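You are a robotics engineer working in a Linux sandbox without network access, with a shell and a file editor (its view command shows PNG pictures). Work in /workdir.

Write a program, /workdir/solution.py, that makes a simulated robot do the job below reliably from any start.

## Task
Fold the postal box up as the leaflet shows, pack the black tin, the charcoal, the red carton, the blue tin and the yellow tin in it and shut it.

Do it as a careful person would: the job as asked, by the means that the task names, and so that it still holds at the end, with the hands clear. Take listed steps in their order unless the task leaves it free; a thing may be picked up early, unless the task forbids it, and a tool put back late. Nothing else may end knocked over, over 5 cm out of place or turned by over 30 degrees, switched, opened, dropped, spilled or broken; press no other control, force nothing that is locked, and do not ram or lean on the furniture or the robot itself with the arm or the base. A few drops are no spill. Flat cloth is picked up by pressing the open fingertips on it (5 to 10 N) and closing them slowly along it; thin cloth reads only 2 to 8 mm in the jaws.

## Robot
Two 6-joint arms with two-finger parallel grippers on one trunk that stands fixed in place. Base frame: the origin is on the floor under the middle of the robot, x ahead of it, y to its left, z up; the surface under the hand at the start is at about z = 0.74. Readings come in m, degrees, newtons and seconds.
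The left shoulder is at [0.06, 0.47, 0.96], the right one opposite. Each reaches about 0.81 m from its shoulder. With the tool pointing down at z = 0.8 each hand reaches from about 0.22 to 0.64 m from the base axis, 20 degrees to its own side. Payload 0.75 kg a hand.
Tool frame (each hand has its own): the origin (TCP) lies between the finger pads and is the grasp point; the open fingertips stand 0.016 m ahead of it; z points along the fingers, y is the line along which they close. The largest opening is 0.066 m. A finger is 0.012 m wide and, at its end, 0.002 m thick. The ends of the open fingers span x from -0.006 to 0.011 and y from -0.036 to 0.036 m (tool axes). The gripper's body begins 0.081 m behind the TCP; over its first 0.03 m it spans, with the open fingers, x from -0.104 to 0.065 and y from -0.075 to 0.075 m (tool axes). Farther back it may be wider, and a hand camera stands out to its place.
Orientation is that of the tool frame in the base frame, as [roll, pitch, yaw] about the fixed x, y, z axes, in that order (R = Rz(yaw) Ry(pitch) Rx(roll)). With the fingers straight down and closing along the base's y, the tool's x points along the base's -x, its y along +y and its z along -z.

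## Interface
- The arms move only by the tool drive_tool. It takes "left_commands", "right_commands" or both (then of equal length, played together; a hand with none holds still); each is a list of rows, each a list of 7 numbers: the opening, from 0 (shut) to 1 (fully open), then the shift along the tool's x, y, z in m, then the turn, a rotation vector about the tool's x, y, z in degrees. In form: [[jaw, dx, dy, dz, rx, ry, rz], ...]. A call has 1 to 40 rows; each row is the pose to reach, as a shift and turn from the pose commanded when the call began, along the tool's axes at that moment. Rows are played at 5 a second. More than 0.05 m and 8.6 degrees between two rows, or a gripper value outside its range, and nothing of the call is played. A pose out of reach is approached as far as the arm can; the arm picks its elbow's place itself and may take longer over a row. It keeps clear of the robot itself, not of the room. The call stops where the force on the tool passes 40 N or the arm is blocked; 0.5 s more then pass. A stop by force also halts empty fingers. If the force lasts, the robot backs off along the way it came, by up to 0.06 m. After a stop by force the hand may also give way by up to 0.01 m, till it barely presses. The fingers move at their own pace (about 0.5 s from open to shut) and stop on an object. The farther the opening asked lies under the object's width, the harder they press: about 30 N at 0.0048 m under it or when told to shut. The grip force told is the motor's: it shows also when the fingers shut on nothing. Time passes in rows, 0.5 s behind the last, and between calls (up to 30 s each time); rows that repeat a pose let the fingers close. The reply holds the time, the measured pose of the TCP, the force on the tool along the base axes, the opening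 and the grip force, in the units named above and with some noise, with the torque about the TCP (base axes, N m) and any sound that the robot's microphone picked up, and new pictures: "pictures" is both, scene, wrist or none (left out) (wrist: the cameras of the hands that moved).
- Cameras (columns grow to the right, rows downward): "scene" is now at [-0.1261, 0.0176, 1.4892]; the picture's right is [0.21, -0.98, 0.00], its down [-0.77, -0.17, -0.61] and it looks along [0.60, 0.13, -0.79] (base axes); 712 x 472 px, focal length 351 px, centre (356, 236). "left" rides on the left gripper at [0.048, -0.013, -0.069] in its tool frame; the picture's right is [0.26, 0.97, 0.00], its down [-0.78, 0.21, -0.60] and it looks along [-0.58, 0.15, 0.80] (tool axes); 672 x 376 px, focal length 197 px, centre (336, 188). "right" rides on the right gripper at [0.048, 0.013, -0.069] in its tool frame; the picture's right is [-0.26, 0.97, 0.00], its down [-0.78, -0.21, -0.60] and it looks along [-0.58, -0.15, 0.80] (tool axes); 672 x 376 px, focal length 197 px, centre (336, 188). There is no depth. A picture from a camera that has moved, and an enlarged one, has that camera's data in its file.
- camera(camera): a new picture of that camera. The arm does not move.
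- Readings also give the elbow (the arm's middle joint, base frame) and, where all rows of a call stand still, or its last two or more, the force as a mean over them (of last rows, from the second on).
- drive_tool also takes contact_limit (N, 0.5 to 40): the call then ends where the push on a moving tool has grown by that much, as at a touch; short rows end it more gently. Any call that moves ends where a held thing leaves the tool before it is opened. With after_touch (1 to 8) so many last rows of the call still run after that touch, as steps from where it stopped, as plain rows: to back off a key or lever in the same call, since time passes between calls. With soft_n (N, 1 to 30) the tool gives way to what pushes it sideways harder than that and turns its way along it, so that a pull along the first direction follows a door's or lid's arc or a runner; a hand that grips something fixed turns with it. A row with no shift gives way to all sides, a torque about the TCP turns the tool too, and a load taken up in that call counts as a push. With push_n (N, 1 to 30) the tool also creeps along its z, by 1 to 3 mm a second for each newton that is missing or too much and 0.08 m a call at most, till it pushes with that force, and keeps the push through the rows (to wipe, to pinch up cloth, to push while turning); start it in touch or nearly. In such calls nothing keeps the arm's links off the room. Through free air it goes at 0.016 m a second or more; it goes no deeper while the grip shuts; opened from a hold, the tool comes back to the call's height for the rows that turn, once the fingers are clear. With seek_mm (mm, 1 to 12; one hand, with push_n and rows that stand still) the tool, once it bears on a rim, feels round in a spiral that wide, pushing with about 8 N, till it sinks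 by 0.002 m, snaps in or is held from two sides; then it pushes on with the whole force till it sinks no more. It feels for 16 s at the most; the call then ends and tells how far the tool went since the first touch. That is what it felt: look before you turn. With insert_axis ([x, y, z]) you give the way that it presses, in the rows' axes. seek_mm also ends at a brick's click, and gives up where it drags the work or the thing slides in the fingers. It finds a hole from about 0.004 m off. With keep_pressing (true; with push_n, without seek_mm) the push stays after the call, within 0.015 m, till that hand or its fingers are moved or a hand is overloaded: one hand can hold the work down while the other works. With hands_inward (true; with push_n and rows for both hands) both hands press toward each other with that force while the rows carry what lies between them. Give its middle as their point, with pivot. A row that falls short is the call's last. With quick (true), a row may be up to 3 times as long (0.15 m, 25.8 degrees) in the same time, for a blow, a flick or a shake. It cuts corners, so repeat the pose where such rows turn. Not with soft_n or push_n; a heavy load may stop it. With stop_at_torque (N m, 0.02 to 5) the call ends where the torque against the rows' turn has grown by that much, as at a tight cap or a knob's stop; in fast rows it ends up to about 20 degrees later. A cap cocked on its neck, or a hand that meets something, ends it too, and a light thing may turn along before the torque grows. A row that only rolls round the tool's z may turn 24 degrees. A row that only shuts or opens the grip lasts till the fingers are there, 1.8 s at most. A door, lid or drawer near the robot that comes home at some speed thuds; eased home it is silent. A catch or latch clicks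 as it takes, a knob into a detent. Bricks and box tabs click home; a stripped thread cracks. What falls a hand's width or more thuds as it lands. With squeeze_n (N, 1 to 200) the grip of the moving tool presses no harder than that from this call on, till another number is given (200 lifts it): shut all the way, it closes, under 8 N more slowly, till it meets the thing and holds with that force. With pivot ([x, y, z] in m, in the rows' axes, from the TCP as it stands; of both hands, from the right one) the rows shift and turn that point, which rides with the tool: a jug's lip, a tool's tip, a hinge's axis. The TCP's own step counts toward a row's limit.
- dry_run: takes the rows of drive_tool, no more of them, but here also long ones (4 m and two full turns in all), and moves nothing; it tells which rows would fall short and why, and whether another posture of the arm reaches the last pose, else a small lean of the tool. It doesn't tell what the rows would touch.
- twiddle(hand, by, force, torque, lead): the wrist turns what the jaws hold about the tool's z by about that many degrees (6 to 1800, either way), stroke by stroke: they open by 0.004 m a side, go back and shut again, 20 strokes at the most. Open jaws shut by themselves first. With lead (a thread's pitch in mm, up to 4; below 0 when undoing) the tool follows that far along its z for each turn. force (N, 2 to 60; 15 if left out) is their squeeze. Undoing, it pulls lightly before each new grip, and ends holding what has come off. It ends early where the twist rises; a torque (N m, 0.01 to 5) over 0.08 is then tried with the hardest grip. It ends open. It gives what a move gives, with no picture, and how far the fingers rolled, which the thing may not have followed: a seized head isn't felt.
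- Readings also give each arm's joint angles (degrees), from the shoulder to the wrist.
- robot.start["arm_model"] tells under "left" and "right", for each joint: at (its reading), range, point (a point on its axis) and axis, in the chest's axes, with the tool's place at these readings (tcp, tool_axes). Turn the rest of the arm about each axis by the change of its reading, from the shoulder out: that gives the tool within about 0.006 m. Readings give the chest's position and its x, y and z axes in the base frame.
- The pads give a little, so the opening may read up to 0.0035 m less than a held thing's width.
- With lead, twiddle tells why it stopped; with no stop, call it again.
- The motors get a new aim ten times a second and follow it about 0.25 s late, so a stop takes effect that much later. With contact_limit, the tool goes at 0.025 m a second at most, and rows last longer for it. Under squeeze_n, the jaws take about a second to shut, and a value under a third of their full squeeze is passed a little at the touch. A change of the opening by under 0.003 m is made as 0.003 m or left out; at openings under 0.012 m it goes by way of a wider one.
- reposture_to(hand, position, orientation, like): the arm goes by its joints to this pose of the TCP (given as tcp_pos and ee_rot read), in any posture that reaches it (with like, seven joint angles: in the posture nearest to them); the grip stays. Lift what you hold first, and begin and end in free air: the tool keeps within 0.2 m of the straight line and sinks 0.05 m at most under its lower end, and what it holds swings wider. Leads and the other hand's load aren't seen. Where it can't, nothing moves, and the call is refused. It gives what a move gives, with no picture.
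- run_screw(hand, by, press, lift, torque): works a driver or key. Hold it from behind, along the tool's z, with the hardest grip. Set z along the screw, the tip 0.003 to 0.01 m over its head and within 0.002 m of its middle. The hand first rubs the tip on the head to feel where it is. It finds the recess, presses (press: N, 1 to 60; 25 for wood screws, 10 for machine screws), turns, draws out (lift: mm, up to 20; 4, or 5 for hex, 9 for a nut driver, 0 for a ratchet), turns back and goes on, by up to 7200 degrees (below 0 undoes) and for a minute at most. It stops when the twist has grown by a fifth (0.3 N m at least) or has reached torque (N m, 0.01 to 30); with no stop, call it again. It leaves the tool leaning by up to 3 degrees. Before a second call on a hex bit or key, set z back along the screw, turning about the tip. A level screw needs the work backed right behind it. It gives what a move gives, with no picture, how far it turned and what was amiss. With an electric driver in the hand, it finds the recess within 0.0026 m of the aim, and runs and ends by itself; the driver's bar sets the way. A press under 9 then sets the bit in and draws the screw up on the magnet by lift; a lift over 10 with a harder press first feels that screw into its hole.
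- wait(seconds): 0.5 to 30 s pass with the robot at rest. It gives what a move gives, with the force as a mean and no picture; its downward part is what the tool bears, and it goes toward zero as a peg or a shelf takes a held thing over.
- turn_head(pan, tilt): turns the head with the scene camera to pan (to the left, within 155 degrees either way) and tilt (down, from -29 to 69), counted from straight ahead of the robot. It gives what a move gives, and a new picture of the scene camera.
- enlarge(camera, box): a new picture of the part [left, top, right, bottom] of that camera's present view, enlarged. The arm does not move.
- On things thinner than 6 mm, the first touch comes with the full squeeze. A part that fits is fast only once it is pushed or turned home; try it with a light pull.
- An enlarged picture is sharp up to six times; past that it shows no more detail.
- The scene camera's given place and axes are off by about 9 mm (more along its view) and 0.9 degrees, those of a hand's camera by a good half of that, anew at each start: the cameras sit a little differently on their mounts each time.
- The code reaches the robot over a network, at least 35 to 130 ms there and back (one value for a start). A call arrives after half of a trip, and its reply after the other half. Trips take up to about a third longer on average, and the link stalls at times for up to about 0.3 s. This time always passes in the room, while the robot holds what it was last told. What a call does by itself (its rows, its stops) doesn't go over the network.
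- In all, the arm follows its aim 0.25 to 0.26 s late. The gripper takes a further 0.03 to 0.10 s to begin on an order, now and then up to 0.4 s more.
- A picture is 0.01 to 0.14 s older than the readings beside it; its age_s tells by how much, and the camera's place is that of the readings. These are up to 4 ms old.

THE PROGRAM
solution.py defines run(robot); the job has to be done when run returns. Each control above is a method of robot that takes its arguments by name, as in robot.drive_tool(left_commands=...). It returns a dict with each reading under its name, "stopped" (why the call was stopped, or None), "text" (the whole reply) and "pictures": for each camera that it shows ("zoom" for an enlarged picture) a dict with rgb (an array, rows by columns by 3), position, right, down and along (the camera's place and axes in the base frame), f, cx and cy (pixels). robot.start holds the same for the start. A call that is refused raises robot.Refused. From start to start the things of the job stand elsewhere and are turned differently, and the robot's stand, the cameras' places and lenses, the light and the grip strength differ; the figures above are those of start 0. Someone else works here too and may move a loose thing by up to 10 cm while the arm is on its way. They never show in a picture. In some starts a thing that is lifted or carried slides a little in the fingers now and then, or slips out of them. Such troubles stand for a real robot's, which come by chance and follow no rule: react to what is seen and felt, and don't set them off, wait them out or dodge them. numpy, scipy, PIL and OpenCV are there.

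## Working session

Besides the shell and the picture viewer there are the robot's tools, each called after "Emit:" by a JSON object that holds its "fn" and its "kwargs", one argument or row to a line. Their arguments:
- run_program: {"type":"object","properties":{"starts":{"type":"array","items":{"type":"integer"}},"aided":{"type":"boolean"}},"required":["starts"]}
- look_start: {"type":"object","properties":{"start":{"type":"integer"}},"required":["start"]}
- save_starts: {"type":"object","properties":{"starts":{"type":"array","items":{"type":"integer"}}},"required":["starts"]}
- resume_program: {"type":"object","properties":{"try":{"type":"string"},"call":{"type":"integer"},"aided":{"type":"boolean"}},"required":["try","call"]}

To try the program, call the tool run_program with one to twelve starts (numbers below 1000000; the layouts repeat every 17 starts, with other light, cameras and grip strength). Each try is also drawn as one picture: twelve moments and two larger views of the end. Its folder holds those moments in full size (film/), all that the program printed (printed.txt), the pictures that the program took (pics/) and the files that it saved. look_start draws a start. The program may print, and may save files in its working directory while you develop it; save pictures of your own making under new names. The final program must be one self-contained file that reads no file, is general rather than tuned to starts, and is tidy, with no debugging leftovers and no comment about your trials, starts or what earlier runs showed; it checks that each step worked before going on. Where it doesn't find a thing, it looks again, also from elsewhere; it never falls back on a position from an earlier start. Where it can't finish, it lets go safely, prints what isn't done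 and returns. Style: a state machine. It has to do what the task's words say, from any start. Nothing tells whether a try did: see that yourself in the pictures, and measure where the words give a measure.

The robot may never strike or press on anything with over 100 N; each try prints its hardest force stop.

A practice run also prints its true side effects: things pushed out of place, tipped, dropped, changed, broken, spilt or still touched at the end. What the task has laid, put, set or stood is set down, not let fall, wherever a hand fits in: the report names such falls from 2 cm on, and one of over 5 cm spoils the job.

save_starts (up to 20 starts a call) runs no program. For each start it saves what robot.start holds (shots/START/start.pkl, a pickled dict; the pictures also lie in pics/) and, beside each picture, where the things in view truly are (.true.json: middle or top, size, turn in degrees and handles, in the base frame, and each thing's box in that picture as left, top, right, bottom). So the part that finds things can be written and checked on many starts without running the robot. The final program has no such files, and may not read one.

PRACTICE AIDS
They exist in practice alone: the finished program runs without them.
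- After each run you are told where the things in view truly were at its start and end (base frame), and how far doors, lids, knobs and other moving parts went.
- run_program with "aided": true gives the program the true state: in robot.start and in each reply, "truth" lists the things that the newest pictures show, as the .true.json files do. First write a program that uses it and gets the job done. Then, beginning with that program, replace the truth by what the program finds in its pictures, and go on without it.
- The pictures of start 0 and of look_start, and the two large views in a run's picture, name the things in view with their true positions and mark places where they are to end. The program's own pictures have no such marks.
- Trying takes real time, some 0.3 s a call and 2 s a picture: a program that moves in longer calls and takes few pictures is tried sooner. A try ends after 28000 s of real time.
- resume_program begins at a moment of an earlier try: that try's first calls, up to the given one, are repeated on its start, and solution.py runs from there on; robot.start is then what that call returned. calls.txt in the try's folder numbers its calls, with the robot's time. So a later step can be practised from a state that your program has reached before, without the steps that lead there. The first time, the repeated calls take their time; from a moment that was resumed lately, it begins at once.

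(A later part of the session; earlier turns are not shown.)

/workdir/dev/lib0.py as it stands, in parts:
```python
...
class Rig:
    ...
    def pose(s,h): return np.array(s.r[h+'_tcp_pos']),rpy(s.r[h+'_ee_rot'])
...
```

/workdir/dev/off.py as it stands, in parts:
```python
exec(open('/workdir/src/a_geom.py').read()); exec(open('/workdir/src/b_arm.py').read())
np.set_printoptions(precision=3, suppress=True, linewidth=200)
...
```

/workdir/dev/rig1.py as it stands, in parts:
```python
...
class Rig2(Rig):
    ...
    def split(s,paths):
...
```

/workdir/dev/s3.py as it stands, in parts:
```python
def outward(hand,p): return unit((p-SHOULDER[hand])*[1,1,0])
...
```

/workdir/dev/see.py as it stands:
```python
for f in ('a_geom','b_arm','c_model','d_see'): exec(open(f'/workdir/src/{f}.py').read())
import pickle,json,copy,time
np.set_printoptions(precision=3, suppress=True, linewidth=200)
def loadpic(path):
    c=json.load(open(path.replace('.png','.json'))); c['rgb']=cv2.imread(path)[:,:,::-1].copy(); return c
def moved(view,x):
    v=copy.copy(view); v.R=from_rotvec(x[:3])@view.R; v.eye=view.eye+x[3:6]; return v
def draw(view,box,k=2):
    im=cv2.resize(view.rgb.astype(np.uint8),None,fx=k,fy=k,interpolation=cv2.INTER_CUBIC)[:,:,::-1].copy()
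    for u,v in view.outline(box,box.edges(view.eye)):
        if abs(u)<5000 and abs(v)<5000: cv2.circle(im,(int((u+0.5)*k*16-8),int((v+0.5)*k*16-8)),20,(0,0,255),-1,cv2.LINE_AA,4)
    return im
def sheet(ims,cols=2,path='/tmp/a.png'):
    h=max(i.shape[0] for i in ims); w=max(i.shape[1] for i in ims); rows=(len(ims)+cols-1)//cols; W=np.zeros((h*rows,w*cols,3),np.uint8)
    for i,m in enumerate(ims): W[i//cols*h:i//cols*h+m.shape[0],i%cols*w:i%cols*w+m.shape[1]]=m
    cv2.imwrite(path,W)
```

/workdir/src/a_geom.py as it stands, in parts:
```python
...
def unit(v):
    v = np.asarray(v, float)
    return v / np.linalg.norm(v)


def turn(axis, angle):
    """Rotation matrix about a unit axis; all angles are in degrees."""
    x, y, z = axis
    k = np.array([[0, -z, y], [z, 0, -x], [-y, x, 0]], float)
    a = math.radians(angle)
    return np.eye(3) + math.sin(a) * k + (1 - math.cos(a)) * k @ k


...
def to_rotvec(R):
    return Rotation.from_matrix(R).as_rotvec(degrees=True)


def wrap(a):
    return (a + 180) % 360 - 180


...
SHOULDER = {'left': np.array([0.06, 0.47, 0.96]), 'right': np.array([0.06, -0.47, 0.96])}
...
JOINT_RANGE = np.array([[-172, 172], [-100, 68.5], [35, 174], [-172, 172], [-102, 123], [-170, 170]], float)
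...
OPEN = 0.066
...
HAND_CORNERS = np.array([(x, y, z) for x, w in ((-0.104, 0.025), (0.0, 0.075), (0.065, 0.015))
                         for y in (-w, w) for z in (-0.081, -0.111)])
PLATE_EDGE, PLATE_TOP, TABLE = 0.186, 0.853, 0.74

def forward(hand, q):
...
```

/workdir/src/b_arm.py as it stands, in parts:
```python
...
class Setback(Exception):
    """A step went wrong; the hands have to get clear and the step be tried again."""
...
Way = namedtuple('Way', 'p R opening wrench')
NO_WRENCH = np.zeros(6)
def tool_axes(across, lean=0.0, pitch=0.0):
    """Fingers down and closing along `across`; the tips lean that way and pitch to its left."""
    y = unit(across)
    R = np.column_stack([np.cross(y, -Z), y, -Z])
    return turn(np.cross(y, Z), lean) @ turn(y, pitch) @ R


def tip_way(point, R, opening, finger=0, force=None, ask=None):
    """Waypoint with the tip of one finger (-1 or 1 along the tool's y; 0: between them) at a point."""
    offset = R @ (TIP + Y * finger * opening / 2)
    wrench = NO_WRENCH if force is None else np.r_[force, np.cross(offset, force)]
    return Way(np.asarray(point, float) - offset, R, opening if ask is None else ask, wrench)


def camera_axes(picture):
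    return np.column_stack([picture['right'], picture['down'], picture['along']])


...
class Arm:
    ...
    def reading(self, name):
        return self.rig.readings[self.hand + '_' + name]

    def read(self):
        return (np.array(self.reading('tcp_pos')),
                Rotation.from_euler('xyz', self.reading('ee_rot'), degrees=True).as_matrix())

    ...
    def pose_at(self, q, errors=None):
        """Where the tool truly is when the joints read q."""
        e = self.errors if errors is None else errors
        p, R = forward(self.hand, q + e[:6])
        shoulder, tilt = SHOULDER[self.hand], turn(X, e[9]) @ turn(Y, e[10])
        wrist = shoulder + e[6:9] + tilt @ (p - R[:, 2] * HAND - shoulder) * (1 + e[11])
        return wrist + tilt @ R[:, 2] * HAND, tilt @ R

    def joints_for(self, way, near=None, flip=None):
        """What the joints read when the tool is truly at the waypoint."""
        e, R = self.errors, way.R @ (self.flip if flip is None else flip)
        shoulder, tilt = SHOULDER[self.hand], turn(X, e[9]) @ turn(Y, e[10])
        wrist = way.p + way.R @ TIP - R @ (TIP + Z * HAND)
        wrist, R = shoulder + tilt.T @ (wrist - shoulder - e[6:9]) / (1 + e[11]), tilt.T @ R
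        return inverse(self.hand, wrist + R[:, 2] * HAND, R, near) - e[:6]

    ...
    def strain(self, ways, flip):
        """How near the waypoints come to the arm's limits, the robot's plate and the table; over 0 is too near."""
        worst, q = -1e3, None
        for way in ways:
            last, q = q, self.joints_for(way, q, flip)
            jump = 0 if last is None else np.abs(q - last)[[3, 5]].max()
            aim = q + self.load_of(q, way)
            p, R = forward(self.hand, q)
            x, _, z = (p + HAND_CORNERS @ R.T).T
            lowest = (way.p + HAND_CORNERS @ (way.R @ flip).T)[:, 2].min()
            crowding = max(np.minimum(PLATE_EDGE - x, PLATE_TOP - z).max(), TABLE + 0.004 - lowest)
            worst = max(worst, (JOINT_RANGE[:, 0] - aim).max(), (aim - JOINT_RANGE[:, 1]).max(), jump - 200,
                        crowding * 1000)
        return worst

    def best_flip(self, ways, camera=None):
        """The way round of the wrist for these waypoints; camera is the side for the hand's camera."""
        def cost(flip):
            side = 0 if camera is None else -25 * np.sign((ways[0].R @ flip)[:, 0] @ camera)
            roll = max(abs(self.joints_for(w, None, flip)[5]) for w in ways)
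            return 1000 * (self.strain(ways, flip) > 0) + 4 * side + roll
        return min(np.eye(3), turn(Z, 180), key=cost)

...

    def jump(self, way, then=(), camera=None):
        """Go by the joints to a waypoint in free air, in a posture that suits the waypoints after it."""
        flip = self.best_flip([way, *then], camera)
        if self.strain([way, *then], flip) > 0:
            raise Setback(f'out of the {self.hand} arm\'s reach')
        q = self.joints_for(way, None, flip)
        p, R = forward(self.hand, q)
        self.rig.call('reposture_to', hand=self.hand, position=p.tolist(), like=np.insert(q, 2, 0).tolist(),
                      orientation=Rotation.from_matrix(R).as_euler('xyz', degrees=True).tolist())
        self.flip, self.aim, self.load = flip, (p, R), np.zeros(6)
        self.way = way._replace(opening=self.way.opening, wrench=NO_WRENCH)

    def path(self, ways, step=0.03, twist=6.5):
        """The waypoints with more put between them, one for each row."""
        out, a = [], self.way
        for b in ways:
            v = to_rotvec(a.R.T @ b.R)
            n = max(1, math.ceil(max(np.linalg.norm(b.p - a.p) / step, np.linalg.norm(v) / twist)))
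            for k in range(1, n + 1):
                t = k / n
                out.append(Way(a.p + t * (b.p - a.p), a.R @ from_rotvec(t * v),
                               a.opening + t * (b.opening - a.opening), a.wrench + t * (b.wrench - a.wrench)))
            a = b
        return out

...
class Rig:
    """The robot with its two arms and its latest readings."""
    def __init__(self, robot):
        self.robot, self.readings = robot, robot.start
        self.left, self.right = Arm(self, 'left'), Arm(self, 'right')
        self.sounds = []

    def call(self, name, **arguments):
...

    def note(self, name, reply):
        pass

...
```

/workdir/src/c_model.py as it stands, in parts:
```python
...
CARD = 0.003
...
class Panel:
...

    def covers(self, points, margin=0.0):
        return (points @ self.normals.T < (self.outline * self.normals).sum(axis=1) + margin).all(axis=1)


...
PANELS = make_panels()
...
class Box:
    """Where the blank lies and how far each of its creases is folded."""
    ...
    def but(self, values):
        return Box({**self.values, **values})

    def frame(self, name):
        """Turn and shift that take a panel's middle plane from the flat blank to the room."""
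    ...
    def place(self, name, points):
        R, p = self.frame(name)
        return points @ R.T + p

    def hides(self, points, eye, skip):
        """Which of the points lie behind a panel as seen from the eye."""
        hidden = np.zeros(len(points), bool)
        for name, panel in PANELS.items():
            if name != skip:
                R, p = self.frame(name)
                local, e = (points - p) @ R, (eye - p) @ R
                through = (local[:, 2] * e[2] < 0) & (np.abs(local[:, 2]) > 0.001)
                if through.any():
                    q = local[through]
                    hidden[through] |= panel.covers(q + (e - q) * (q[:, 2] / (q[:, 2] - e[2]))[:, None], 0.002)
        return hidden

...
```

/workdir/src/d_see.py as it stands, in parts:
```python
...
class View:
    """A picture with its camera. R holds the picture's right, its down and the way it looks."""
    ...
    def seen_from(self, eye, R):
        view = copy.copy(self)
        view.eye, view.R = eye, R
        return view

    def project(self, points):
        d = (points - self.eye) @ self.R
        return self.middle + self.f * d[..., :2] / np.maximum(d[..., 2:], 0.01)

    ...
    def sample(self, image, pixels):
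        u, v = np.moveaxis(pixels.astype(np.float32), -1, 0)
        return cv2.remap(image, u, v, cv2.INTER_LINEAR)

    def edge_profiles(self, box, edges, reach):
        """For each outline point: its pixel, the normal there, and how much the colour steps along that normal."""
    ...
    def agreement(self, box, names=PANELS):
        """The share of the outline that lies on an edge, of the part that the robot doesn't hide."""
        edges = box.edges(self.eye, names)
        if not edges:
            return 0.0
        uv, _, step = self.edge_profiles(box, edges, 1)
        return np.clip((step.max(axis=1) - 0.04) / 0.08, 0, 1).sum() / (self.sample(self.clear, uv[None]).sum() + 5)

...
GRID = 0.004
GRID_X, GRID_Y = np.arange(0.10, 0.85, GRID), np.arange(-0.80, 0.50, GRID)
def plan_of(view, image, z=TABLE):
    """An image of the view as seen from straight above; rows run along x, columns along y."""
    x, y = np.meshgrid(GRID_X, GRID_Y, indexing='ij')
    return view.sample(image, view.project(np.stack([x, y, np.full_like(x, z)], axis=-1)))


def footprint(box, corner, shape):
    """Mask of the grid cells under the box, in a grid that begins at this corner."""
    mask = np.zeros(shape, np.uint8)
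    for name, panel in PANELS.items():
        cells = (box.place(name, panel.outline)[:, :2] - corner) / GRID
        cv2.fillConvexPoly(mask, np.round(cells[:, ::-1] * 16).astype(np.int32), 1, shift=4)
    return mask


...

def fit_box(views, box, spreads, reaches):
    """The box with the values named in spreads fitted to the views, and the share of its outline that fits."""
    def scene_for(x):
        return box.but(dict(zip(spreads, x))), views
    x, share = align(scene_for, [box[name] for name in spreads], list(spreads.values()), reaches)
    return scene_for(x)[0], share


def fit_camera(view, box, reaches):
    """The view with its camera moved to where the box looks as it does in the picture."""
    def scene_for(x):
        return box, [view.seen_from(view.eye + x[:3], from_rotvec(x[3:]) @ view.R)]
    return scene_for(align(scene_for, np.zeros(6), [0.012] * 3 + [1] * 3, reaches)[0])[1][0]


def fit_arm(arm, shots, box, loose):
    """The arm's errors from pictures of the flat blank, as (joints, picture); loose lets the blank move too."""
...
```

```bash
cd /workdir; python3 - <<'E'
s=open('src/d_see.py').read()
a=s.index("def footprint("); b=s.index("def fit_box(")
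s=s[:a]+'''def shadow(box, eye, corner, shape):
    """Mask of the table's cells that the box hides from the eye, in a grid that begins at this corner."""
    mask = np.zeros(shape, np.uint8)
    for name, panel in PANELS.items():
        rays = box.place(name, panel.outline) - eye
        cells = ((eye + rays * (TABLE - eye[2]) / rays[:, 2:])[:, :2] - corner) / GRID
        cv2.fillConvexPoly(mask, np.round(cells[:, ::-1] * 16).astype(np.int32), 1, shift=4)
    return mask


def find_box(view, box, yaws):
    """The box, folded as given, as the card-coloured patch of its shape; None if there is none."""
    half, best = 90, (0.5, None)
    plan = cv2.copyMakeBorder(plan_of(view, view.card), *[half] * 4, cv2.BORDER_CONSTANT)
    for yaw in yaws:
        shape = shadow(box.but({'yaw': yaw}), view.eye, box.centre[:2] - half * GRID, (2 * half + 1,) * 2)
        ring = cv2.dilate(shape, np.ones((13, 13), np.uint8)) - shape
        pattern = (shape / shape.sum() - 0.6 * ring / ring.sum()).astype(np.float32)
        _, score, _, (j, i) = cv2.minMaxLoc(cv2.matchTemplate(plan, pattern, cv2.TM_CCORR))
        if score > best[0]:
            best = score, box.but({'x': GRID_X[i], 'y': GRID_Y[j], 'yaw': yaw})
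    return best[1]


def carried_by(name):
    """A panel and all that hang on it."""
    return [name] + [n for child, panel in PANELS.items() if panel.parent == name for n in carried_by(child)]


def best_angle(views, box, name, angles, names=None):
    """The box with one crease at the angle that explains most of the edges."""
    def score(trial):
        total = 0.0
        for view in views:
            edges = trial.edges(view.eye, names or carried_by(name))
            if edges:
                uv, _, step = view.edge_profiles(trial, edges, 2)
                near = (step * [0.6, 0.9, 1, 0.9, 0.6]).max(axis=1)
                total += (np.clip(near / 0.2, 0, 1) - 0.35 * view.sample(view.clear, uv[None])).sum()
        return total - abs(trial[name] - box[name]) / 25
    return max((box.but({name: float(a)}) for a in angles), key=score)


'''+s[b:]
open('src/d_see.py','w').write(s)
s=open('src/b_arm.py').read()
a=s.index("    def jump("); b=s.index("    def path(")
s=s[:a]+'''    def clearance(self, q0, q1):
        """The least room that the hand has on the joints' straight way between two postures."""
        poses = (self.pose_at(q0 + t * (q1 - q0)) for t in np.linspace(0, 1, 14))
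        return self.rig.room(np.vstack([p + HAND_POINTS @ R.T for p, R in poses])).min()

    def route(self, q0, q1):
        """Postures that lead from one to another, by way of higher ones where that gives more room."""
        def raised(q, h):
            p, R = self.pose_at(q)
            return self.joints_for(Way(p + h * (Z - 0.3 * outward(self.hand, p)), R, 0, NO_WRENCH), q, np.eye(3))

        def room(route):
            within = all(((JOINT_RANGE[:, 0] < q) & (q < JOINT_RANGE[:, 1])).all() for q in route[:-1])
            return min(0.02, *(self.clearance(a, b) for a, b in zip([q0] + route, route))) if within else -1

        routes = [[q1]] + [r for h in (0.06, 0.12, 0.18) for r in
                           ([raised(q0, h), q1], [raised(q1, h), q1], [raised(q0, h), raised(q1, h), q1])]
        enough = min(0.02, self.clearance(q0, q0), self.clearance(q1, q1)) - 0.002
        return next((r for r in routes if room(r) >= enough), None) or max(routes, key=room)

    def jump(self, way, then=(), camera=None, flip=None):
        """Go by the joints to a waypoint in free air, in a posture that suits the waypoints after it."""
        flip = self.best_flip([way, *then], camera) if flip is None else flip
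        if self.strain([way, *then], flip) > 0:
            raise Setback(f'out of the {self.hand} arm\\'s reach')
        for q in self.route(self.joints, self.joints_for(way, None, flip)):
            p, R = self.aim = forward(self.hand, q)
            self.rig.call('reposture_to', hand=self.hand, position=p.tolist(), like=np.insert(q, 2, 0).tolist(),
                          orientation=Rotation.from_matrix(R).as_euler('xyz', degrees=True).tolist())
        self.flip, self.load = flip, np.zeros(6)
        self.way = way._replace(opening=self.way.opening, wrench=NO_WRENCH)

    def park(self):
        """Go to where the arm hides nothing from the head's camera."""
        way = tip_way(PARKING[self.hand], tool_axes(Y), OPEN)
        if np.linalg.norm(self.way.p - way.p) > 0.01:
            self.jump(way)

'''+s[b:]
s=s.replace("def camera_axes(","""def outward(hand, p):
    return unit((p - SHOULDER[hand]) * (1, 1, 0))


def camera_axes(""")
s=s.replace("""        self.sounds = []
""","""        self.box, self.far_limit = None, 0.6
""")
s=s.replace("""    def note(self, name, reply):""","""    def room(self, points):
        \"\"\"How far each point is from the box, the things on the table and what stands behind them.\"\"\"
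        gap = np.minimum(points[:, 2] - TABLE - 0.03, np.maximum(self.far_limit - points[:, 0], points[:, 2] - 1.05))
        return gap if self.box is None else np.minimum(gap, self.box.distance(points))

    def note(self, name, reply):""")
s=s.replace("TABLE + 0.004 - lowest)","TABLE + 0.004 - corners[:, 2].min(),\n                           corners[:, 0].max() - self.rig.far_limit)").replace("lowest = (way.p + HAND_CORNERS @ (way.R @ flip).T)[:, 2].min()","corners = way.p + HAND_CORNERS @ (way.R @ flip).T")
open('src/b_arm.py','w').write(s)
s=open('src/a_geom.py').read()
s=s.replace("PLATE_EDGE, PLATE_TOP","""HAND_POINTS = np.vstack([HAND_CORNERS, [(0.055, y, -0.06) for y in (-0.02, 0.02)],
                         [(x, y, z) for x in (-0.04, 0.04) for y in (-0.04, 0.04) for z in (-0.16, -0.22)],
                         [(x * f, side * (0.035 + 0.035 * f), 0.016 - 0.09 * f)
                          for f in (0, 0.33, 0.67, 1) for x in (-0.03, 0.03) for side in (-1, 0, 1)]])
PARKING = {'left': (0.28, 0.45, 0.95), 'right': (0.28, -0.58, 0.95)}
PLATE_EDGE, PLATE_TOP""")
open('src/a_geom.py','w').write(s)
s=open('src/c_model.py').read()
s=s.replace("""    def hides(self""","""    def distance(self, points, names=PANELS):
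        \"\"\"Roughly how far each point is from the nearest of these panels.\"\"\"
        gaps = []
        for name in names:
            panel, (R, p) = PANELS[name], self.frame(name)
            local = (points - p) @ R
            gaps.append(np.hypot(np.maximum(panel.beyond(local), 0), local[:, 2]))
        return np.min(gaps, axis=0) - CARD / 2

    def hides(self""")
s=s.replace("""    def covers(self, points, margin=0.0):
        return (points @ self.normals.T < (self.outline * self.normals).sum(axis=1) + margin).all(axis=1)
""","""    def beyond(self, points):
        \"\"\"How far each point lies outside the outline; below 0 inside.\"\"\"
        return (points @ self.normals.T - (self.outline * self.normals).sum(axis=1)).max(axis=1)
""").replace("panel.covers(q + (e - q) * (q[:, 2] / (q[:, 2] - e[2]))[:, None], 0.002)","panel.beyond(q + (e - q) * (q[:, 2] / (q[:, 2] - e[2]))[:, None]) < 0.002")
open('src/c_model.py','w').write(s)
E
cat > src/e_sight.py <<'E'


class Sight:
    """The head's camera, set right by the flat blank, and the tracking of the box with it."""

    def __init__(self, rig):
        self.rig, self.pose, self.whole = rig, (None, None), None

    def turn_to(self, pan, tilt):
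        self.pose = None, None
        self.whole = View(self.rig.call('turn_head', pan=pan, tilt=tilt)['pictures']['scene'])

    def wide(self):
        return View(self.rig.call('camera', camera='scene')['pictures']['scene'], *self.pose)

    def close_up(self, points, margin):
        """An enlarged view that holds these points."""
        whole = self.whole if self.pose[0] is None else self.whole.seen_from(*self.pose)
        uv = whole.project(points)
        size = np.array(whole.rgb.shape[1::-1])
        half = size * min(0.5, ((np.ptp(uv, axis=0) / 2 + margin) / size).max())
        middle = np.clip((uv.min(axis=0) + uv.max(axis=0)) / 2, half, size - half)
        reply = self.rig.call('enlarge', camera='scene', box=[int(v) for v in (*(middle - half), *(middle + half))])
        return View(reply['pictures']['zoom'], *self.pose)

    def view_of(self, box, margin=14):
        return self.close_up(np.vstack([box.place(name, panel.outline) for name, panel in PANELS.items()]), margin)

    def read_box(self, view, box, loose):
        """Fit the box to a view; loose gives the range of each crease that may have turned."""
        lying = {'x': 0.02, 'y': 0.02, 'yaw': 5}
        box, _ = fit_box([view], box, lying, (20, 14, 9, 6, 4, 3))
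        for name, (low, high) in loose.items():
            box = best_angle([view], box, name, np.arange(low, high + 1, 1.5), [name])
        folded = [name for name in PANELS if name in loose or abs(box[name]) > 3]
        return fit_box([view], box, {**lying, **dict.fromkeys(folded, 2)}, (5, 4, 3, 2, 2))[0]

    def survey(self, box, loose=None):
        """Find the box again, starting from how it is expected to be."""
        view = self.view_of(box)
        found = self.read_box(view, box, loose or {})
        if view.agreement(found) < 0.6:
            moved = find_box(self.wide(), box, box['yaw'] + np.arange(-60, 61, 4))
            if moved is not None:
                view = self.view_of(moved)
                found = self.read_box(view, moved, loose or {})
        if view.agreement(found) < 0.45:
            raise Setback('lost sight of the box')
        self.rig.box = found
        return found

    def find_blank(self):
        flat = Box({'x': 0.4, 'y': -0.15, 'yaw': 0})
        for pan, tilt in ((-8, 55), (-30, 50), (15, 50)):
            self.turn_to(pan, tilt)
            box = find_box(self.whole, flat, range(0, 360, 4))
            if box is not None:
                return self.survey(box)
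        raise Setback('found no flat box')

    def calibration_ways(self, arm, box, count):
        """Varied poses from which the hand's camera looks at the blank."""
        picture = self.rig.call('camera', camera=arm.hand)['pictures'][arm.hand]
        gaze = arm.read()[1].T @ picture['along']
        dice, ways = np.random.default_rng(0), []
        for _ in range(20000):
            spot = box(*dice.uniform((-0.12, -0.2, 0.06), (0.12, 0.15, 0.12)))
            heading, side = (turn(Z, a) @ X for a in dice.uniform(0, 360, 2))
            way = tip_way(spot, turn(side, dice.uniform(0, 45)) @ tool_axes(heading), OPEN)
            ray = way.R @ gaze
            if (ray[2] < -0.6 and np.linalg.norm(spot - ray * (spot[2] + 0.06 - TABLE) / ray[2] - box(0, 0)) < 0.13
                    and self.rig.room(way.p + HAND_POINTS @ way.R.T).min() > 0.03 and arm.strain([way], np.eye(3)) < -4):
                ways.append(way)
                if len(ways) == count:
                    break
        return sorted(ways, key=lambda way: arm.joints_for(way, None, np.eye(3))[5])

    def calibrate(self, arm, count):
        """Learn from the flat blank how far an arm is from its readings. The first arm also sets the head's camera."""
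        box, shots, first = self.rig.box, [], self.pose[0] is None
        for way in self.calibration_ways(arm, box, count):
            arm.jump(way, flip=np.eye(3))
            self.rig.call('wait', seconds=0.5)
            picture = self.rig.call('camera', camera=arm.hand)['pictures'][arm.hand]
            shots.append((arm.joints, picture))
        arm.park()
        view = self.view_of(box)
        if len(shots) < 6 or np.linalg.norm(self.read_box(view, box, {}).centre - box.centre) > 0.002:
            raise Setback('the box was moved while the arm was being measured')
        errors, box, agreements = fit_arm(arm, shots, box, first)
        if np.median(agreements) < 0.6:
            raise Setback(f'the {arm.hand} hand\'s pictures do not agree')
        arm.errors = errors
        if first:
            view = fit_camera(view, box, (35, 25, 18, 12, 8, 5, 3, 2, 2, 2))
            self.pose, self.rig.box = (view.eye, view.R), box
E
cat > dev/dbg.py <<'E'
import pickle,base64,zlib
np.set_printoptions(precision=4, suppress=True, linewidth=200)
ANG={}
def short(n):
    return n if isinstance(n,str) else n[0]+('N' if n[1]>0 else 'F')+('' if len(n)<3 else 'b' if n[2]>0 else 'f')
TN={'front wall':'front','wall top':'top','inner wall':'inner','back wall':'back','lid':'lid','lid flap':'flap'}
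for _s,_w in ((1,'right'),(-1,'left')):
    TN.update({f'{_w} side':('side',_s),f'{_w} front ear':('ear',_s,-1),f'{_w} back ear':('ear',_s,1),f'{_w} lid wing':('wing',_s)})
def _note(self,name,reply):
    self.calls=getattr(self,'calls',0)+1
    for l in reply['text'].split('\n'):
        if l and not l.startswith(('clock','left_','right_','chest','head pan','left joints allow','right joints allow','stops so far','taken')): print('   TEXT',l[:200])
    if 'truth' in reply and reply.get('pictures'):
        T=reply['truth']; T=T['things'] if isinstance(T,dict) else T; self.T={t['name']:t for t in T}
Rig.note=_note
def told(rig,tag,est=None):
    out=[]; T=getattr(rig,'T',{})
    if 'postal box' in T:
        t=T['postal box']; out.append(f"true {t['centre'][:2]} {t['yaw']:.0f}"+(f" TILT {t['tilt']} z {t['centre'][2]}" if t['tilt'] else ''))
    if est is not None: out.append(f"est {est.centre[:2].round(3)} {wrap(est['yaw']):.1f}")
    now={TN[n[11:]]:t['now'] for n,t in T.items() if n[11:] in TN and 'now' in t}
    for n in PANELS:
        changed=n in now and abs(now[n]-ANG.get(n,0))>0.9; e=est[n] if est is not None else None
        if changed: ANG[n]=now[n]
        if changed or (e is not None and abs(e-ANG.get(('e',n),0))>1.5): out.append(f"{short(n)}={now.get(n,'?')}"+(f"/{e:.0f}" if e is not None else '')); ANG['e',n]=e if e is not None else ANG.get(('e',n),0)
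    print(f"[{rig.calls}] {tag} t={rig.readings['clock']}",', '.join(out))
_survey=Sight.survey
def survey(self,box,loose=None):
    b=_survey(self,box,loose); told(self.rig,'survey',b); return b
Sight.survey=survey
def peek(job,tag): job.sight.view_of(job.rig.box); told(job.rig,tag)
def show(arm,tag=''):
    h=arm.here; print('  ',tag,arm.hand[0],'err',np.round((h.p-arm.way.p)*1000,1),np.round(to_rotvec(h.R@arm.way.R.T),1),'F',arm.reading('contact_force'),'w',arm.opening,arm.reading('gripper_force'))
def _plain(o,skip): return {k:(('BOX',v.values) if isinstance(v,Box) else ('WAY',tuple(v)) if isinstance(v,Way) else v) for k,v in o.__dict__.items() if k not in skip}
def _fill(o,d):
    for k,v in d.items(): setattr(o,k,Box(v[1]) if type(v) is tuple and len(v)==2 and isinstance(v[0],str) and v[0]=='BOX' else Way(*v[1]) if type(v) is tuple and len(v)==2 and isinstance(v[0],str) and v[0]=='WAY' else v)
def checkpoint(job,tag):
    rig=job.rig; w=job.sight.whole
    d=dict(job=_plain(job,('rig','sight')),rig=_plain(rig,('robot','left','right','readings','T')),left=_plain(rig.left,('rig',)),right=_plain(rig.right,('rig',)),
           readings={k:v for k,v in rig.readings.items() if k not in('pictures','truth','text')},pose=job.sight.pose,whole=None if w is None else (w.eye,w.R,w.f,w.middle,w.rgb.shape),ANG=ANG)
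    pickle.dump(d,open(f'ck_{rig.calls:04d}_{tag}.pkl','wb'))
def restore(job,blob):
    d=pickle.loads(zlib.decompress(base64.b64decode(blob))); rig=job.rig
    _fill(job,d['job']); _fill(rig,d['rig']); _fill(rig.left,d['left']); _fill(rig.right,d['right']); rig.readings=d['readings']; job.sight.pose=d['pose']; ANG.update(d['ANG'])
    w=job.sight.whole=View.__new__(View); w.eye,w.R,w.f,w.middle,shape=d['whole']; w.rgb=np.zeros(shape,np.float32)
class _Start:
    def __init__(s,robot,blob): s.r=robot; s.start=pickle.loads(zlib.decompress(base64.b64decode(blob)))['readings']
    def __getattr__(s,k): return getattr(s.r,k)
def begin(robot):
    if not RESUME: return Job(robot)
    job=Job(_Start(robot,RESUME)); restore(job,RESUME); return job
E
cat > dev/mk.py <<'E'
#!/usr/bin/env python3
"""mk.py main.py [try checkpoint-substring]: dev build into solution.py"""
import sys,glob,base64,zlib,py_compile
src=''.join(open(f).read() for f in sorted(glob.glob('/workdir/src/*.py')) if not f.endswith('z_run.py'))
blob=''
if len(sys.argv)>2:
    f=sorted(glob.glob(f'/workdir/runs/{sys.argv[2]}*/ck_*{sys.argv[3]}*.pkl'))[int(sys.argv[4]) if len(sys.argv)>4 else -1]
    blob=base64.b64encode(zlib.compress(open(f,'rb').read())).decode(); print('resume',f.split('/')[-2],'call',int(f.split('ck_')[1][:4]),f.split('/')[-1])
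open('/workdir/solution.py','w').write(src+'\n'+open('/workdir/dev/dbg.py').read()+f'RESUME={blob!r}\n'+open('/workdir/'+sys.argv[1]).read())
py_compile.compile('/workdir/solution.py',doraise=True)
E
chmod +x dev/mk.py; sed -i "s/'d_see')/'d_see','e_sight')/" dev/see.py
cat > dev/m1.py <<'E'
class Job:
    def __init__(self,robot): self.rig=Rig(robot); self.sight=Sight(self.rig)
def run(robot):
    job=begin(robot); rig,sight=job.rig,job.sight
    rig.left.park(); rig.right.park(); sight.find_blank()
    import time; t0=time.time()
    sight.calibrate(rig.right,14); print(rig.right.errors.round(3),time.time()-t0); sight.survey(rig.box)
    sight.calibrate(rig.left,12); print(rig.left.errors.round(3),time.time()-t0); sight.survey(rig.box); sight.wide()
    checkpoint(job,'cal')
E
dev/mk.py dev/m1.py
```

```text
(no output)
```

Emit:
{"fn": "run_program", "kwargs": {
  "starts": [2,9,3,8],
  "aided": true
}}

```text
start 2: the program crashed; ended at 47 s after 51 calls; force stops 0; side effects: none; picture: runs/041_start2/film.png
truly, at the start (base frame, m): postal box middle [0.443, -0.089, 0.741], turned -180.0 degrees; black tin middle [0.576, 0.196, 0.758], turned -84.0 degrees; postal box inside top [0.443, -0.091, 0.743], turned -180.0 degrees; charcoal middle [0.501, 0.197, 0.758], turned -91.0 degrees; red carton middle [0.436, 0.198, 0.757], turned -98.0 degrees; blue tin middle [0.371, 0.235, 0.758], turned -91.0 degrees; yellow tin middle [0.34, 0.165, 0.758], turned -91.0 degrees; picture ledge middle [0.505, 0.322, 0.748], turned 0.0 degrees; order board middle [0.456, 0.198, 0.744], turned -91.0 degrees; top rail middle [0.35, 0.4, 0.746], turned -90.0 degrees; easel upright middle [0.506, 0.413, 0.749], turned -90.0 degrees; easel foot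 middle [0.5, 0.47, 0.766], turned -90.0 degrees; postal box right side middle [0.323, -0.09, 0.741], turned to 0.0 degrees (shut 90.0, open 0.0); postal box right front ear middle [0.322, 0.017, 0.741], turned to -0.0 degrees (shut 90.0, open 0.0); postal box inner wall middle [0.442, 0.071, 0.741], turned to 0.0 degrees (shut 90.0, open 0.0); postal box right back ear middle [0.324, -0.195, 0.741], turned to 0.0 degrees (shut 90.0, open 0.0)
truly, at the end (base frame, m): postal box middle [0.443, -0.089, 0.741], turned -180.0 degrees; black tin middle [0.576, 0.196, 0.758], turned -84.0 degrees; postal box inside top [0.443, -0.091, 0.743], turned -180.0 degrees; charcoal middle [0.501, 0.197, 0.758], turned -91.0 degrees; red carton middle [0.436, 0.198, 0.757], turned -98.0 degrees; blue tin middle [0.371, 0.235, 0.758], turned -91.0 degrees; yellow tin middle [0.34, 0.165, 0.758], turned -91.0 degrees; top rail middle [0.35, 0.4, 0.746], turned -90.0 degrees; ledge peg middle [0.334, 0.54, 0.747], turned -90.0 degrees; folded yellow painting shirt middle [0.46, -0.575, 0.771], turned -89.0 degrees; wing nut middle [0.335, 0.592, 0.749], turned -90.0 degrees; folded yellow painting shirt middle [0.47, -0.571, 0.75], turned -91.0 degrees; easel foot middle [0.5, 0.47, 0.766], turned -90.0 degrees; wing nut middle [0.335, 0.658, 0.749], turned -90.0 degrees; easel upright middle [0.506, 0.413, 0.749], turned -90.0 degrees; postal box lid flap middle [0.446, -0.391, 0.741], turned to 0.0 degrees (shut 90.0, open 0.0)
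truly, parts that move: postal box right side turns from 90 (shut) to 0 (open) degrees: 0 at the start, 0 to 0 on the way, 0 at the end; postal box right front ear turns from 90 (shut) to 0 (open) degrees: -0 at the start, -0 to -0 on the way, -0 at the end; postal box inner wall turns from 90 (shut) to 0 (open) degrees: 0 at the start, 0 to 0 on the way, 0 at the end; postal box right back ear turns from 90 (shut) to 0 (open) degrees: 0 at the start, 0 to 0 on the way, 0 at the end; postal box lid flap turns from 90 (shut) to 0 (open) degrees: 0 at the start, 0 to 0 on the way, 0 at the end; postal box front wall turns from 90 (shut) to 0 (open) degrees: -0 at the start, -0 to -0 on the way, -0 at the end; postal box wall top turns from 90 (shut) to 0 (open) degrees: -0 at the start, -0 to -0 on the way, -0 at the end; postal box left front ear turns from 90 (shut) to 0 (open) degrees: -0 at the start, -0 to -0 on the way, -0 at the end
   TEXT 3.97 times; it has an f, cx and cy of its own
   TEXT 3.97 times; it has an f, cx and cy of its own
[6] survey t=5.5 true [0.443, -0.089] -180, est [ 0.469 -0.098] 179.2
   TEXT 3.97 times; it has an f, cx and cy of its own
Traceback (most recent call last):
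  File "solution.py", line 911, in run
    sight.calibrate(rig.right,14); print(rig.right.errors.round(3),time.time()-t0); sight.survey(rig.box)
    ~~~~~~~~~~~~~~~^^^^^^^^^^^^^^
  File "solution.py", line 844, in calibrate
    raise Setback('the box was moved while the arm was being measured')
<run_path>.Setback: the box was moved while the arm was being measured

start 9: the program crashed; ended at 20 s after 21 calls; force stops 0; side effects: none; picture: runs/041_start9/film.png
truly, at the start (base frame, m): postal box middle [0.359, -0.235, 0.741], turned 161.0 degrees; black tin middle [0.529, 0.053, 0.758], turned -78.0 degrees; postal box inside top [0.358, -0.236, 0.743], turned 161.0 degrees; charcoal middle [0.454, 0.047, 0.758], turned -86.0 degrees; red carton middle [0.389, 0.041, 0.757], turned -92.0 degrees; blue tin middle [0.322, 0.072, 0.758], turned -85.0 degrees; yellow tin middle [0.298, -0.001, 0.758], turned -85.0 degrees; postal box back wall middle [0.324, -0.335, 0.741], turned to -0.0 degrees (shut 90.0, open 0.0); postal box left side middle [0.473, -0.274, 0.741], turned to 0.0 degrees (shut 90.0, open 0.0); postal box left back ear middle [0.438, -0.373, 0.741], turned to 0.0 degrees (shut 90.0, open 0.0); postal box right side middle [0.244, -0.195, 0.741], turned to 0.0 degrees (shut 90.0, open 0.0); postal box right back ear middle [0.21, -0.295, 0.741], turned to 0.0 degrees (shut 90.0, open 0.0); postal box front wall middle [0.393, -0.135, 0.741], turned to -0.0 degrees (shut 90.0, open 0.0); postal box lid middle [0.291, -0.429, 0.741], turned to -0.0 degrees (shut 90.0, open 0.0); postal box wall top middle [0.402, -0.109, 0.741], turned to -0.0 degrees (shut 90.0, open 0.0); postal box left front ear middle [0.508,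 -0.173, 0.741], turned to -0.0 degrees (shut 90.0, open 0.0)
truly, at the end (base frame, m): postal box middle [0.359, -0.235, 0.741], turned 161.0 degrees; black tin middle [0.529, 0.053, 0.758], turned -78.0 degrees; postal box inside top [0.358, -0.236, 0.743], turned 161.0 degrees; charcoal middle [0.454, 0.047, 0.758], turned -86.0 degrees; red carton middle [0.389, 0.041, 0.757], turned -92.0 degrees; blue tin middle [0.322, 0.072, 0.758], turned -85.0 degrees; yellow tin middle [0.298, -0.001, 0.758], turned -85.0 degrees; postal box front wall middle [0.393, -0.135, 0.741], turned to -0.0 degrees (shut 90.0, open 0.0); postal box right front ear middle [0.28, -0.094, 0.741], turned to -0.0 degrees (shut 90.0, open 0.0); postal box wall top middle [0.402, -0.109, 0.741], turned to -0.0 degrees (shut 90.0, open 0.0); postal box inner wall middle [0.411, -0.083, 0.741], turned to -0.0 degrees (shut 90.0, open 0.0); postal box right side middle [0.244, -0.195, 0.741], turned to 0.0 degrees (shut 90.0, open 0.0); postal box left front ear middle [0.508, -0.173, 0.741], turned to -0.0 degrees (shut 90.0, open 0.0); wing nut middle [0.285, 0.442, 0.749], turned -90.0 degrees; order board middle [0.409, 0.043, 0.744], turned -85.0 degrees; wing nut middle [0.285, 0.508, 0.749], turned -90.0 degrees
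truly, parts that move: postal box back wall turns from 90 (shut) to 0 (open) degrees: -0 at the start, -0 to -0 on the way, -0 at the end; postal box left side turns from 90 (shut) to 0 (open) degrees: 0 at the start, 0 to 0 on the way, 0 at the end; postal box left back ear turns from 90 (shut) to 0 (open) degrees: 0 at the start, 0 to 0 on the way, 0 at the end; postal box right side turns from 90 (shut) to 0 (open) degrees: 0 at the start, 0 to 0 on the way, 0 at the end; postal box right back ear turns from 90 (shut) to 0 (open) degrees: 0 at the start, 0 to 0 on the way, 0 at the end; postal box front wall turns from 90 (shut) to 0 (open) degrees: -0 at the start, -0 to -0 on the way, -0 at the end; postal box lid turns from 90 (shut) to 0 (open) degrees: -0 at the start, -0 to -0 on the way, -0 at the end; postal box wall top turns from 90 (shut) to 0 (open) degrees: -0 at the start, -0 to -0 on the way, -0 at the end
   TEXT 3.67 times; it has an f, cx and cy of its own
[4] survey t=5.6 true [0.359, -0.235] 161, est [ 0.34  -0.226] 160.5
Traceback (most recent call last):
  File "solution.py", line 366, in call
    reply = getattr(self.robot, name)(**arguments)
Refused: it found no way there; nothing moved

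During handling of the above exception, another exception occurred:

Traceback (most recent call last):
  File "solution.py", line 911, in run
    sight.calibrate(rig.right,14); print(rig.right.errors.round(3),time.time()-t0); sight.survey(rig.box)
    ~~~~~~~~~~~~~~~^^^^^^^^^^^^^^
  File "solution.py", line 837, in calibrate
    arm.jump(way, flip=np.eye(3))
    ~~~~~~~~^^^^^^^^^^^^^^^^^^^^^
  File "solution.py", line 290, in jump
    self.rig.call('reposture_to', hand=self.hand, position=p.tolist(), like=np.insert(q, 2, 0).tolist(),
    ~~~~~~~~~~~~~^^^^^^^^^^^^^^^^^^^^^^^^^^^^^^^^^^^^^^^^^^^^^^^^^^^^^^^^^^^^^^^^^^^^^^^^^^^^^^^^^^^^^^^
  File "solution.py", line 368, in call
    raise Setback(f'{name} was refused: {refusal}')
<run_path>.Setback: reposture_to was refused: it found no way there; nothing moved

start 3: the program ran to its end; ended at 85 s after 92 calls; force stops 0; side effects: none; picture: runs/041_start3/film.png
truly, at the start (base frame, m): postal box middle [0.441, -0.193, 0.742], turned -150.0 degrees; black tin middle [0.546, 0.134, 0.758], turned -84.0 degrees; postal box inside top [0.442, -0.195, 0.743], turned -150.0 degrees; charcoal middle [0.471, 0.135, 0.758], turned -91.0 degrees; red carton middle [0.406, 0.135, 0.757], turned -98.0 degrees; blue tin middle [0.342, 0.172, 0.758], turned -91.0 degrees; yellow tin middle [0.311, 0.103, 0.758], turned -91.0 degrees; postal box right front ear middle [0.283, -0.162, 0.742], turned to -0.0 degrees (shut 90.0, open 0.0); postal box front wall middle [0.387, -0.102, 0.742], turned to -0.0 degrees (shut 90.0, open 0.0); postal box wall top middle [0.373, -0.079, 0.742], turned to 0.0 degrees (shut 90.0, open 0.0); postal box inner wall middle [0.36, -0.055, 0.742], turned to 0.0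 degrees (shut 90.0, open 0.0); order board middle [0.426, 0.135, 0.744], turned -91.0 degrees; postal box right side middle [0.337, -0.255, 0.742], turned to -0.0 degrees (shut 90.0, open 0.0); postal box left front ear middle [0.49, -0.04, 0.742], turned to -0.0 degrees (shut 90.0, open 0.0); top rail middle [0.35, 0.35, 0.746], turned -90.0 degrees; picture ledge middle [0.505, 0.272, 0.748], turned 0.0 degrees
truly, at the end (base frame, m): postal box middle [0.441, -0.193, 0.742], turned -150.0 degrees; black tin middle [0.546, 0.134, 0.758], turned -84.0 degrees; postal box inside top [0.442, -0.195, 0.743], turned -150.0 degrees; charcoal middle [0.471, 0.135, 0.758], turned -91.0 degrees; red carton middle [0.406, 0.135, 0.757], turned -98.0 degrees; blue tin middle [0.342, 0.172, 0.758], turned -91.0 degrees; yellow tin middle [0.311, 0.103, 0.758], turned -91.0 degrees; ledge peg middle [0.333, 0.49, 0.747], turned -90.0 degrees; wing nut middle [0.335, 0.542, 0.749], turned -90.0 degrees; top rail middle [0.35, 0.35, 0.746], turned -90.0 degrees; folded yellow painting shirt middle [0.46, -0.625, 0.771], turned -89.0 degrees; wing nut middle [0.335, 0.608, 0.749], turned -90.0 degrees; folded yellow painting shirt middle [0.47, -0.62, 0.75], turned -91.0 degrees; easel foot middle [0.5, 0.42, 0.766], turned -90.0 degrees; ledge peg middle [0.333, 0.66, 0.747], turned -90.0 degrees; easel upright middle [0.505, 0.363, 0.749], turned -90.0 degrees
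truly, parts that move: postal box right front ear turns from 90 (shut) to 0 (open) degrees: -0 at the start, -0 to -0 on the way, -0 at the end; postal box front wall turns from 90 (shut) to 0 (open) degrees: -0 at the start, -0 to -0 on the way, -0 at the end; postal box wall top turns from 90 (shut) to 0 (open) degrees: 0 at the start, 0 to 0 on the way, 0 at the end; postal box inner wall turns from 90 (shut) to 0 (open) degrees: 0 at the start, 0 to 0 on the way, 0 at the end; postal box right side turns from 90 (shut) to 0 (open) degrees: -0 at the start, -0 to -0 on the way, -0 at the end; postal box left front ear turns from 90 (shut) to 0 (open) degrees: -0 at the start, -0 to -0 on the way, -0 at the end; postal box left side turns from 90 (shut) to 0 (open) degrees: -0 at the start, -0 to -0 on the way, -0 at the end; postal box back wall turns from 90 (shut) to 0 (open) degrees: 0 at the start, 0 to 0 on the way, 0 at the end
   TEXT 2.91 times; it has an f, cx and cy of its own
[4] survey t=5.3 true [0.441, -0.193] -150, est [ 0.436 -0.191] -148.7
   TEXT 2.91 times; it has an f, cx and cy of its own
[ 0.187  0.06  -0.357  0.522 -1.11   3.177 -0.001  0.001 -0.005  0.053 -0.007 -0.012  0.284 -0.173  0.143  0.01  -0.003 -0.011] 26.344743967056274
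   TEXT 2.90 times; it has an f, cx and cy of its own
[50] survey t=45.8 true [0.441, -0.193] -150, est [ 0.439 -0.194] -149.2
   TEXT 2.90 times; it has an f, cx and cy of its own
[-0.59   0.477 -0.461  0.744  0.878 -1.779 -0.001 -0.01  -0.002 -0.081 -0.152 -0.01  -0.163 -0.2    0.065  0.004 -0.001 -0.004] 51.10627508163452
   TEXT 2.90 times; it has an f, cx and cy of its own
[91] survey t=82.7 true [0.441, -0.193] -150, est [ 0.439 -0.194] -149.2

start 8: the program crashed; ended at 69 s after 65 calls; force stops 0; side effects: none; picture: runs/041_start8/film.png
truly, at the start (base frame, m): postal box middle [0.499, -0.282, 0.741], turned -158.0 degrees; black tin middle [0.599, 0.057, 0.758], turned -83.0 degrees; postal box inside top [0.499, -0.284, 0.743], turned -158.0 degrees; charcoal middle [0.524, 0.057, 0.758], turned -91.0 degrees; red carton middle [0.459, 0.058, 0.757], turned -97.0 degrees; blue tin middle [0.394, 0.094, 0.758], turned -90.0 degrees; yellow tin middle [0.364, 0.024, 0.758], turned -90.0 degrees; postal box right front ear middle [0.347, -0.228, 0.741], turned to -0.0 degrees (shut 90.0, open 0.0); postal box wall top middle [0.449, -0.159, 0.741], turned to -0.0 degrees (shut 90.0, open 0.0); postal box front wall middle [0.459, -0.184, 0.741], turned to -0.0 degrees (shut 90.0, open 0.0); postal box inner wall middle [0.439, -0.134, 0.741], turned to 0.0 degrees (shut 90.0, open 0.0); postal box right side middle [0.387, -0.327, 0.741], turned to 0.0 degrees (shut 90.0, open 0.0); mast knob middle [0.357, 0.715, 0.748], turned -90.0 degrees; picture clamp middle [0.388, 0.633, 0.749], turned -90.0 degrees; ledge peg middle [0.384, 0.56, 0.747], turned -90.0 degrees; postal box left front ear middle [0.57, -0.137, 0.741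], turned to -0.0 degrees (shut 90.0, open 0.0)
truly, at the end (base frame, m): postal box middle [0.499, -0.282, 0.741], turned -158.0 degrees; black tin middle [0.599, 0.057, 0.758], turned -83.0 degrees; postal box inside top [0.499, -0.284, 0.743], turned -158.0 degrees; charcoal middle [0.524, 0.057, 0.758], turned -91.0 degrees; red carton middle [0.459, 0.058, 0.757], turned -97.0 degrees; blue tin middle [0.394, 0.094, 0.758], turned -90.0 degrees; yellow tin middle [0.364, 0.024, 0.758], turned -90.0 degrees; wing nut middle [0.385, 0.442, 0.749], turned -90.0 degrees; ledge peg middle [0.384, 0.39, 0.747], turned -90.0 degrees; wing nut middle [0.385, 0.508, 0.749], turned -90.0 degrees; ledge peg middle [0.384, 0.56, 0.747], turned -90.0 degrees; postal box right lid wing middle [0.475, -0.518, 0.741], turned to 0.0 degrees (shut 90.0, open 0.0); picture clamp middle [0.388, 0.633, 0.749], turned -90.0 degrees; postal box right back ear middle [0.426, -0.425, 0.741], turned to 0.0 degrees (shut 90.0, open 0.0); top rail middle [0.4, 0.25, 0.746], turned -90.0 degrees; weighted easel sole middle [0.535, 0.475, 0.754], turned -90.0 degrees
truly, parts that move: postal box right front ear turns from 90 (shut) to 0 (open) degrees: -0 at the start, -0 to -0 on the way, -0 at the end; postal box wall top turns from 90 (shut) to 0 (open) degrees: -0 at the start, -0 to -0 on the way, -0 at the end; postal box front wall turns from 90 (shut) to 0 (open) degrees: -0 at the start, -0 to -0 on the way, -0 at the end; postal box inner wall turns from 90 (shut) to 0 (open) degrees: 0 at the start, 0 to 0 on the way, 0 at the end; postal box right side turns from 90 (shut) to 0 (open) degrees: 0 at the start, 0 to 0 on the way, 0 at the end; postal box left front ear turns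 from 90 (shut) to 0 (open) degrees: -0 at the start, -0 to -0 on the way, -0 at the end; postal box right lid wing turns from 90 (shut) to 0 (open) degrees: 0 at the start, 0 to 0 on the way, 0 at the end; postal box right back ear turns from 90 (shut) to 0 (open) degrees: 0 at the start, 0 to 0 on the way, 0 at the end
   TEXT 3.37 times; it has an f, cx and cy of its own
[4] survey t=5.1 true [0.499, -0.282] -158, est [ 0.487 -0.293] -158.4
   TEXT 3.32 times; it has an f, cx and cy of its own
[-0.107 -0.141 -0.747 -0.278  0.649  0.694 -0.001 -0.001 -0.004 -0.155  0.437 -0.011  0.14  -0.327  0.033  0.003 -0.003 -0.   ] 27.20957112312317
   TEXT 3.30 times; it has an f, cx and cy of its own
[50] survey t=48.7 true [0.499, -0.282] -158, est [ 0.494 -0.286] -158.1
   TEXT 3.30 times; it has an f, cx and cy of its own
Traceback (most recent call last):
  File "solution.py", line 912, in run
    sight.calibrate(rig.left,12); print(rig.left.errors.round(3),time.time()-t0); sight.survey(rig.box); sight.wide()
    ~~~~~~~~~~~~~~~^^^^^^^^^^^^^
  File "solution.py", line 844, in calibrate
    raise Setback('the box was moved while the arm was being measured')
<run_path>.Setback: the box was moved while the arm was being measured
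```

```bash
cd /workdir; python3 - <<'E'
s=open('src/e_sight.py').read()
s=s.replace("""                return self.survey(box)
""","""                view = self.view_of(box)
                box, _ = fit_box([view], box, {'x': 0.02, 'y': 0.02, 'yaw': 5}, (20, 14, 10, 8))
                self.set_by(view, box)
                return self.survey(box)
""")
s=s.replace("""    def find_blank(self):""","""    def set_by(self, view, box):
        view = fit_camera(view, box, (30, 22, 16, 12, 8, 5, 3, 2, 2, 2))
        self.pose, self.rig.box = (view.eye, view.R), box

    def find_blank(self):""")
s=s.replace("""        if first:
            view = fit_camera(view, box, (35, 25, 18, 12, 8, 5, 3, 2, 2, 2))
            self.pose, self.rig.box = (view.eye, view.R), box
""","""        if first:
            self.set_by(view, box)
""").replace("self.rig.box, [], self.pose[0] is None","self.rig.box, [], arm is self.rig.right").replace("The first arm also","The right arm also")
s=s.replace("dice.uniform((-0.12, -0.2, 0.06), (0.12, 0.15, 0.12))","dice.uniform((-0.14, span[0], 0.06), (0.14, span[1], 0.13))")
s=s.replace("dice, ways = np.random.default_rng(0), []","dice, ways = np.random.default_rng(0), []\n        span, aim = ((-0.15, 0.2), box(0, 0.03)) if arm.hand == 'right' else ((-0.36, 0.05), box(0, -0.08))")
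s=s.replace("/ ray[2] - box(0, 0)) < 0.13","/ ray[2] - aim) < 0.14")
open('src/e_sight.py','w').write(s)
s=open('src/b_arm.py').read()
s=s.replace("""        for q in self.route(self.joints, self.joints_for(way, None, flip)):
            p, R = self.aim = forward(self.hand, q)
            self.rig.call('reposture_to', hand=self.hand, position=p.tolist(), like=np.insert(q, 2, 0).tolist(),
                          orientation=Rotation.from_matrix(R).as_euler('xyz', degrees=True).tolist())
""","""        for q in self.route(self.joints, self.joints_for(way, None, flip)):
            self.reposture(q)
""")
s=s.replace("""    def jump(self""","""    def reposture(self, q, halvings=3):
        p, R = forward(self.hand, q)
        try:
            self.rig.call('reposture_to', hand=self.hand, position=p.tolist(), like=np.insert(q, 2, 0).tolist(),
                          orientation=Rotation.from_matrix(R).as_euler('xyz', degrees=True).tolist())
            self.aim = p, R
        except Setback:
            if not halvings:
                raise
            self.reposture((self.joints + q) / 2, halvings - 1)
            self.reposture(q, halvings - 1)

    def jump(self""")
open('src/b_arm.py','w').write(s)
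s=open('dev/dbg.py').read()
s=s.replace("'taken')):","'taken')) and 'of its own' not in l:")
open('dev/dbg.py','w').write(s)
E
cat runs/041_start9/calls.txt | tail -8; grep -c . runs/041_start3/calls.txt; grep -c reposture runs/041_start3/calls.txt; dev/mk.py dev/m1.py
```

```text
13 14.2 s wait
14 14.4 s camera
15 16.1 s reposture_to
16 17.2 s wait
17 17.3 s camera
18 18.6 s reposture_to
19 19.8 s wait
20 19.9 s camera
92
31
```

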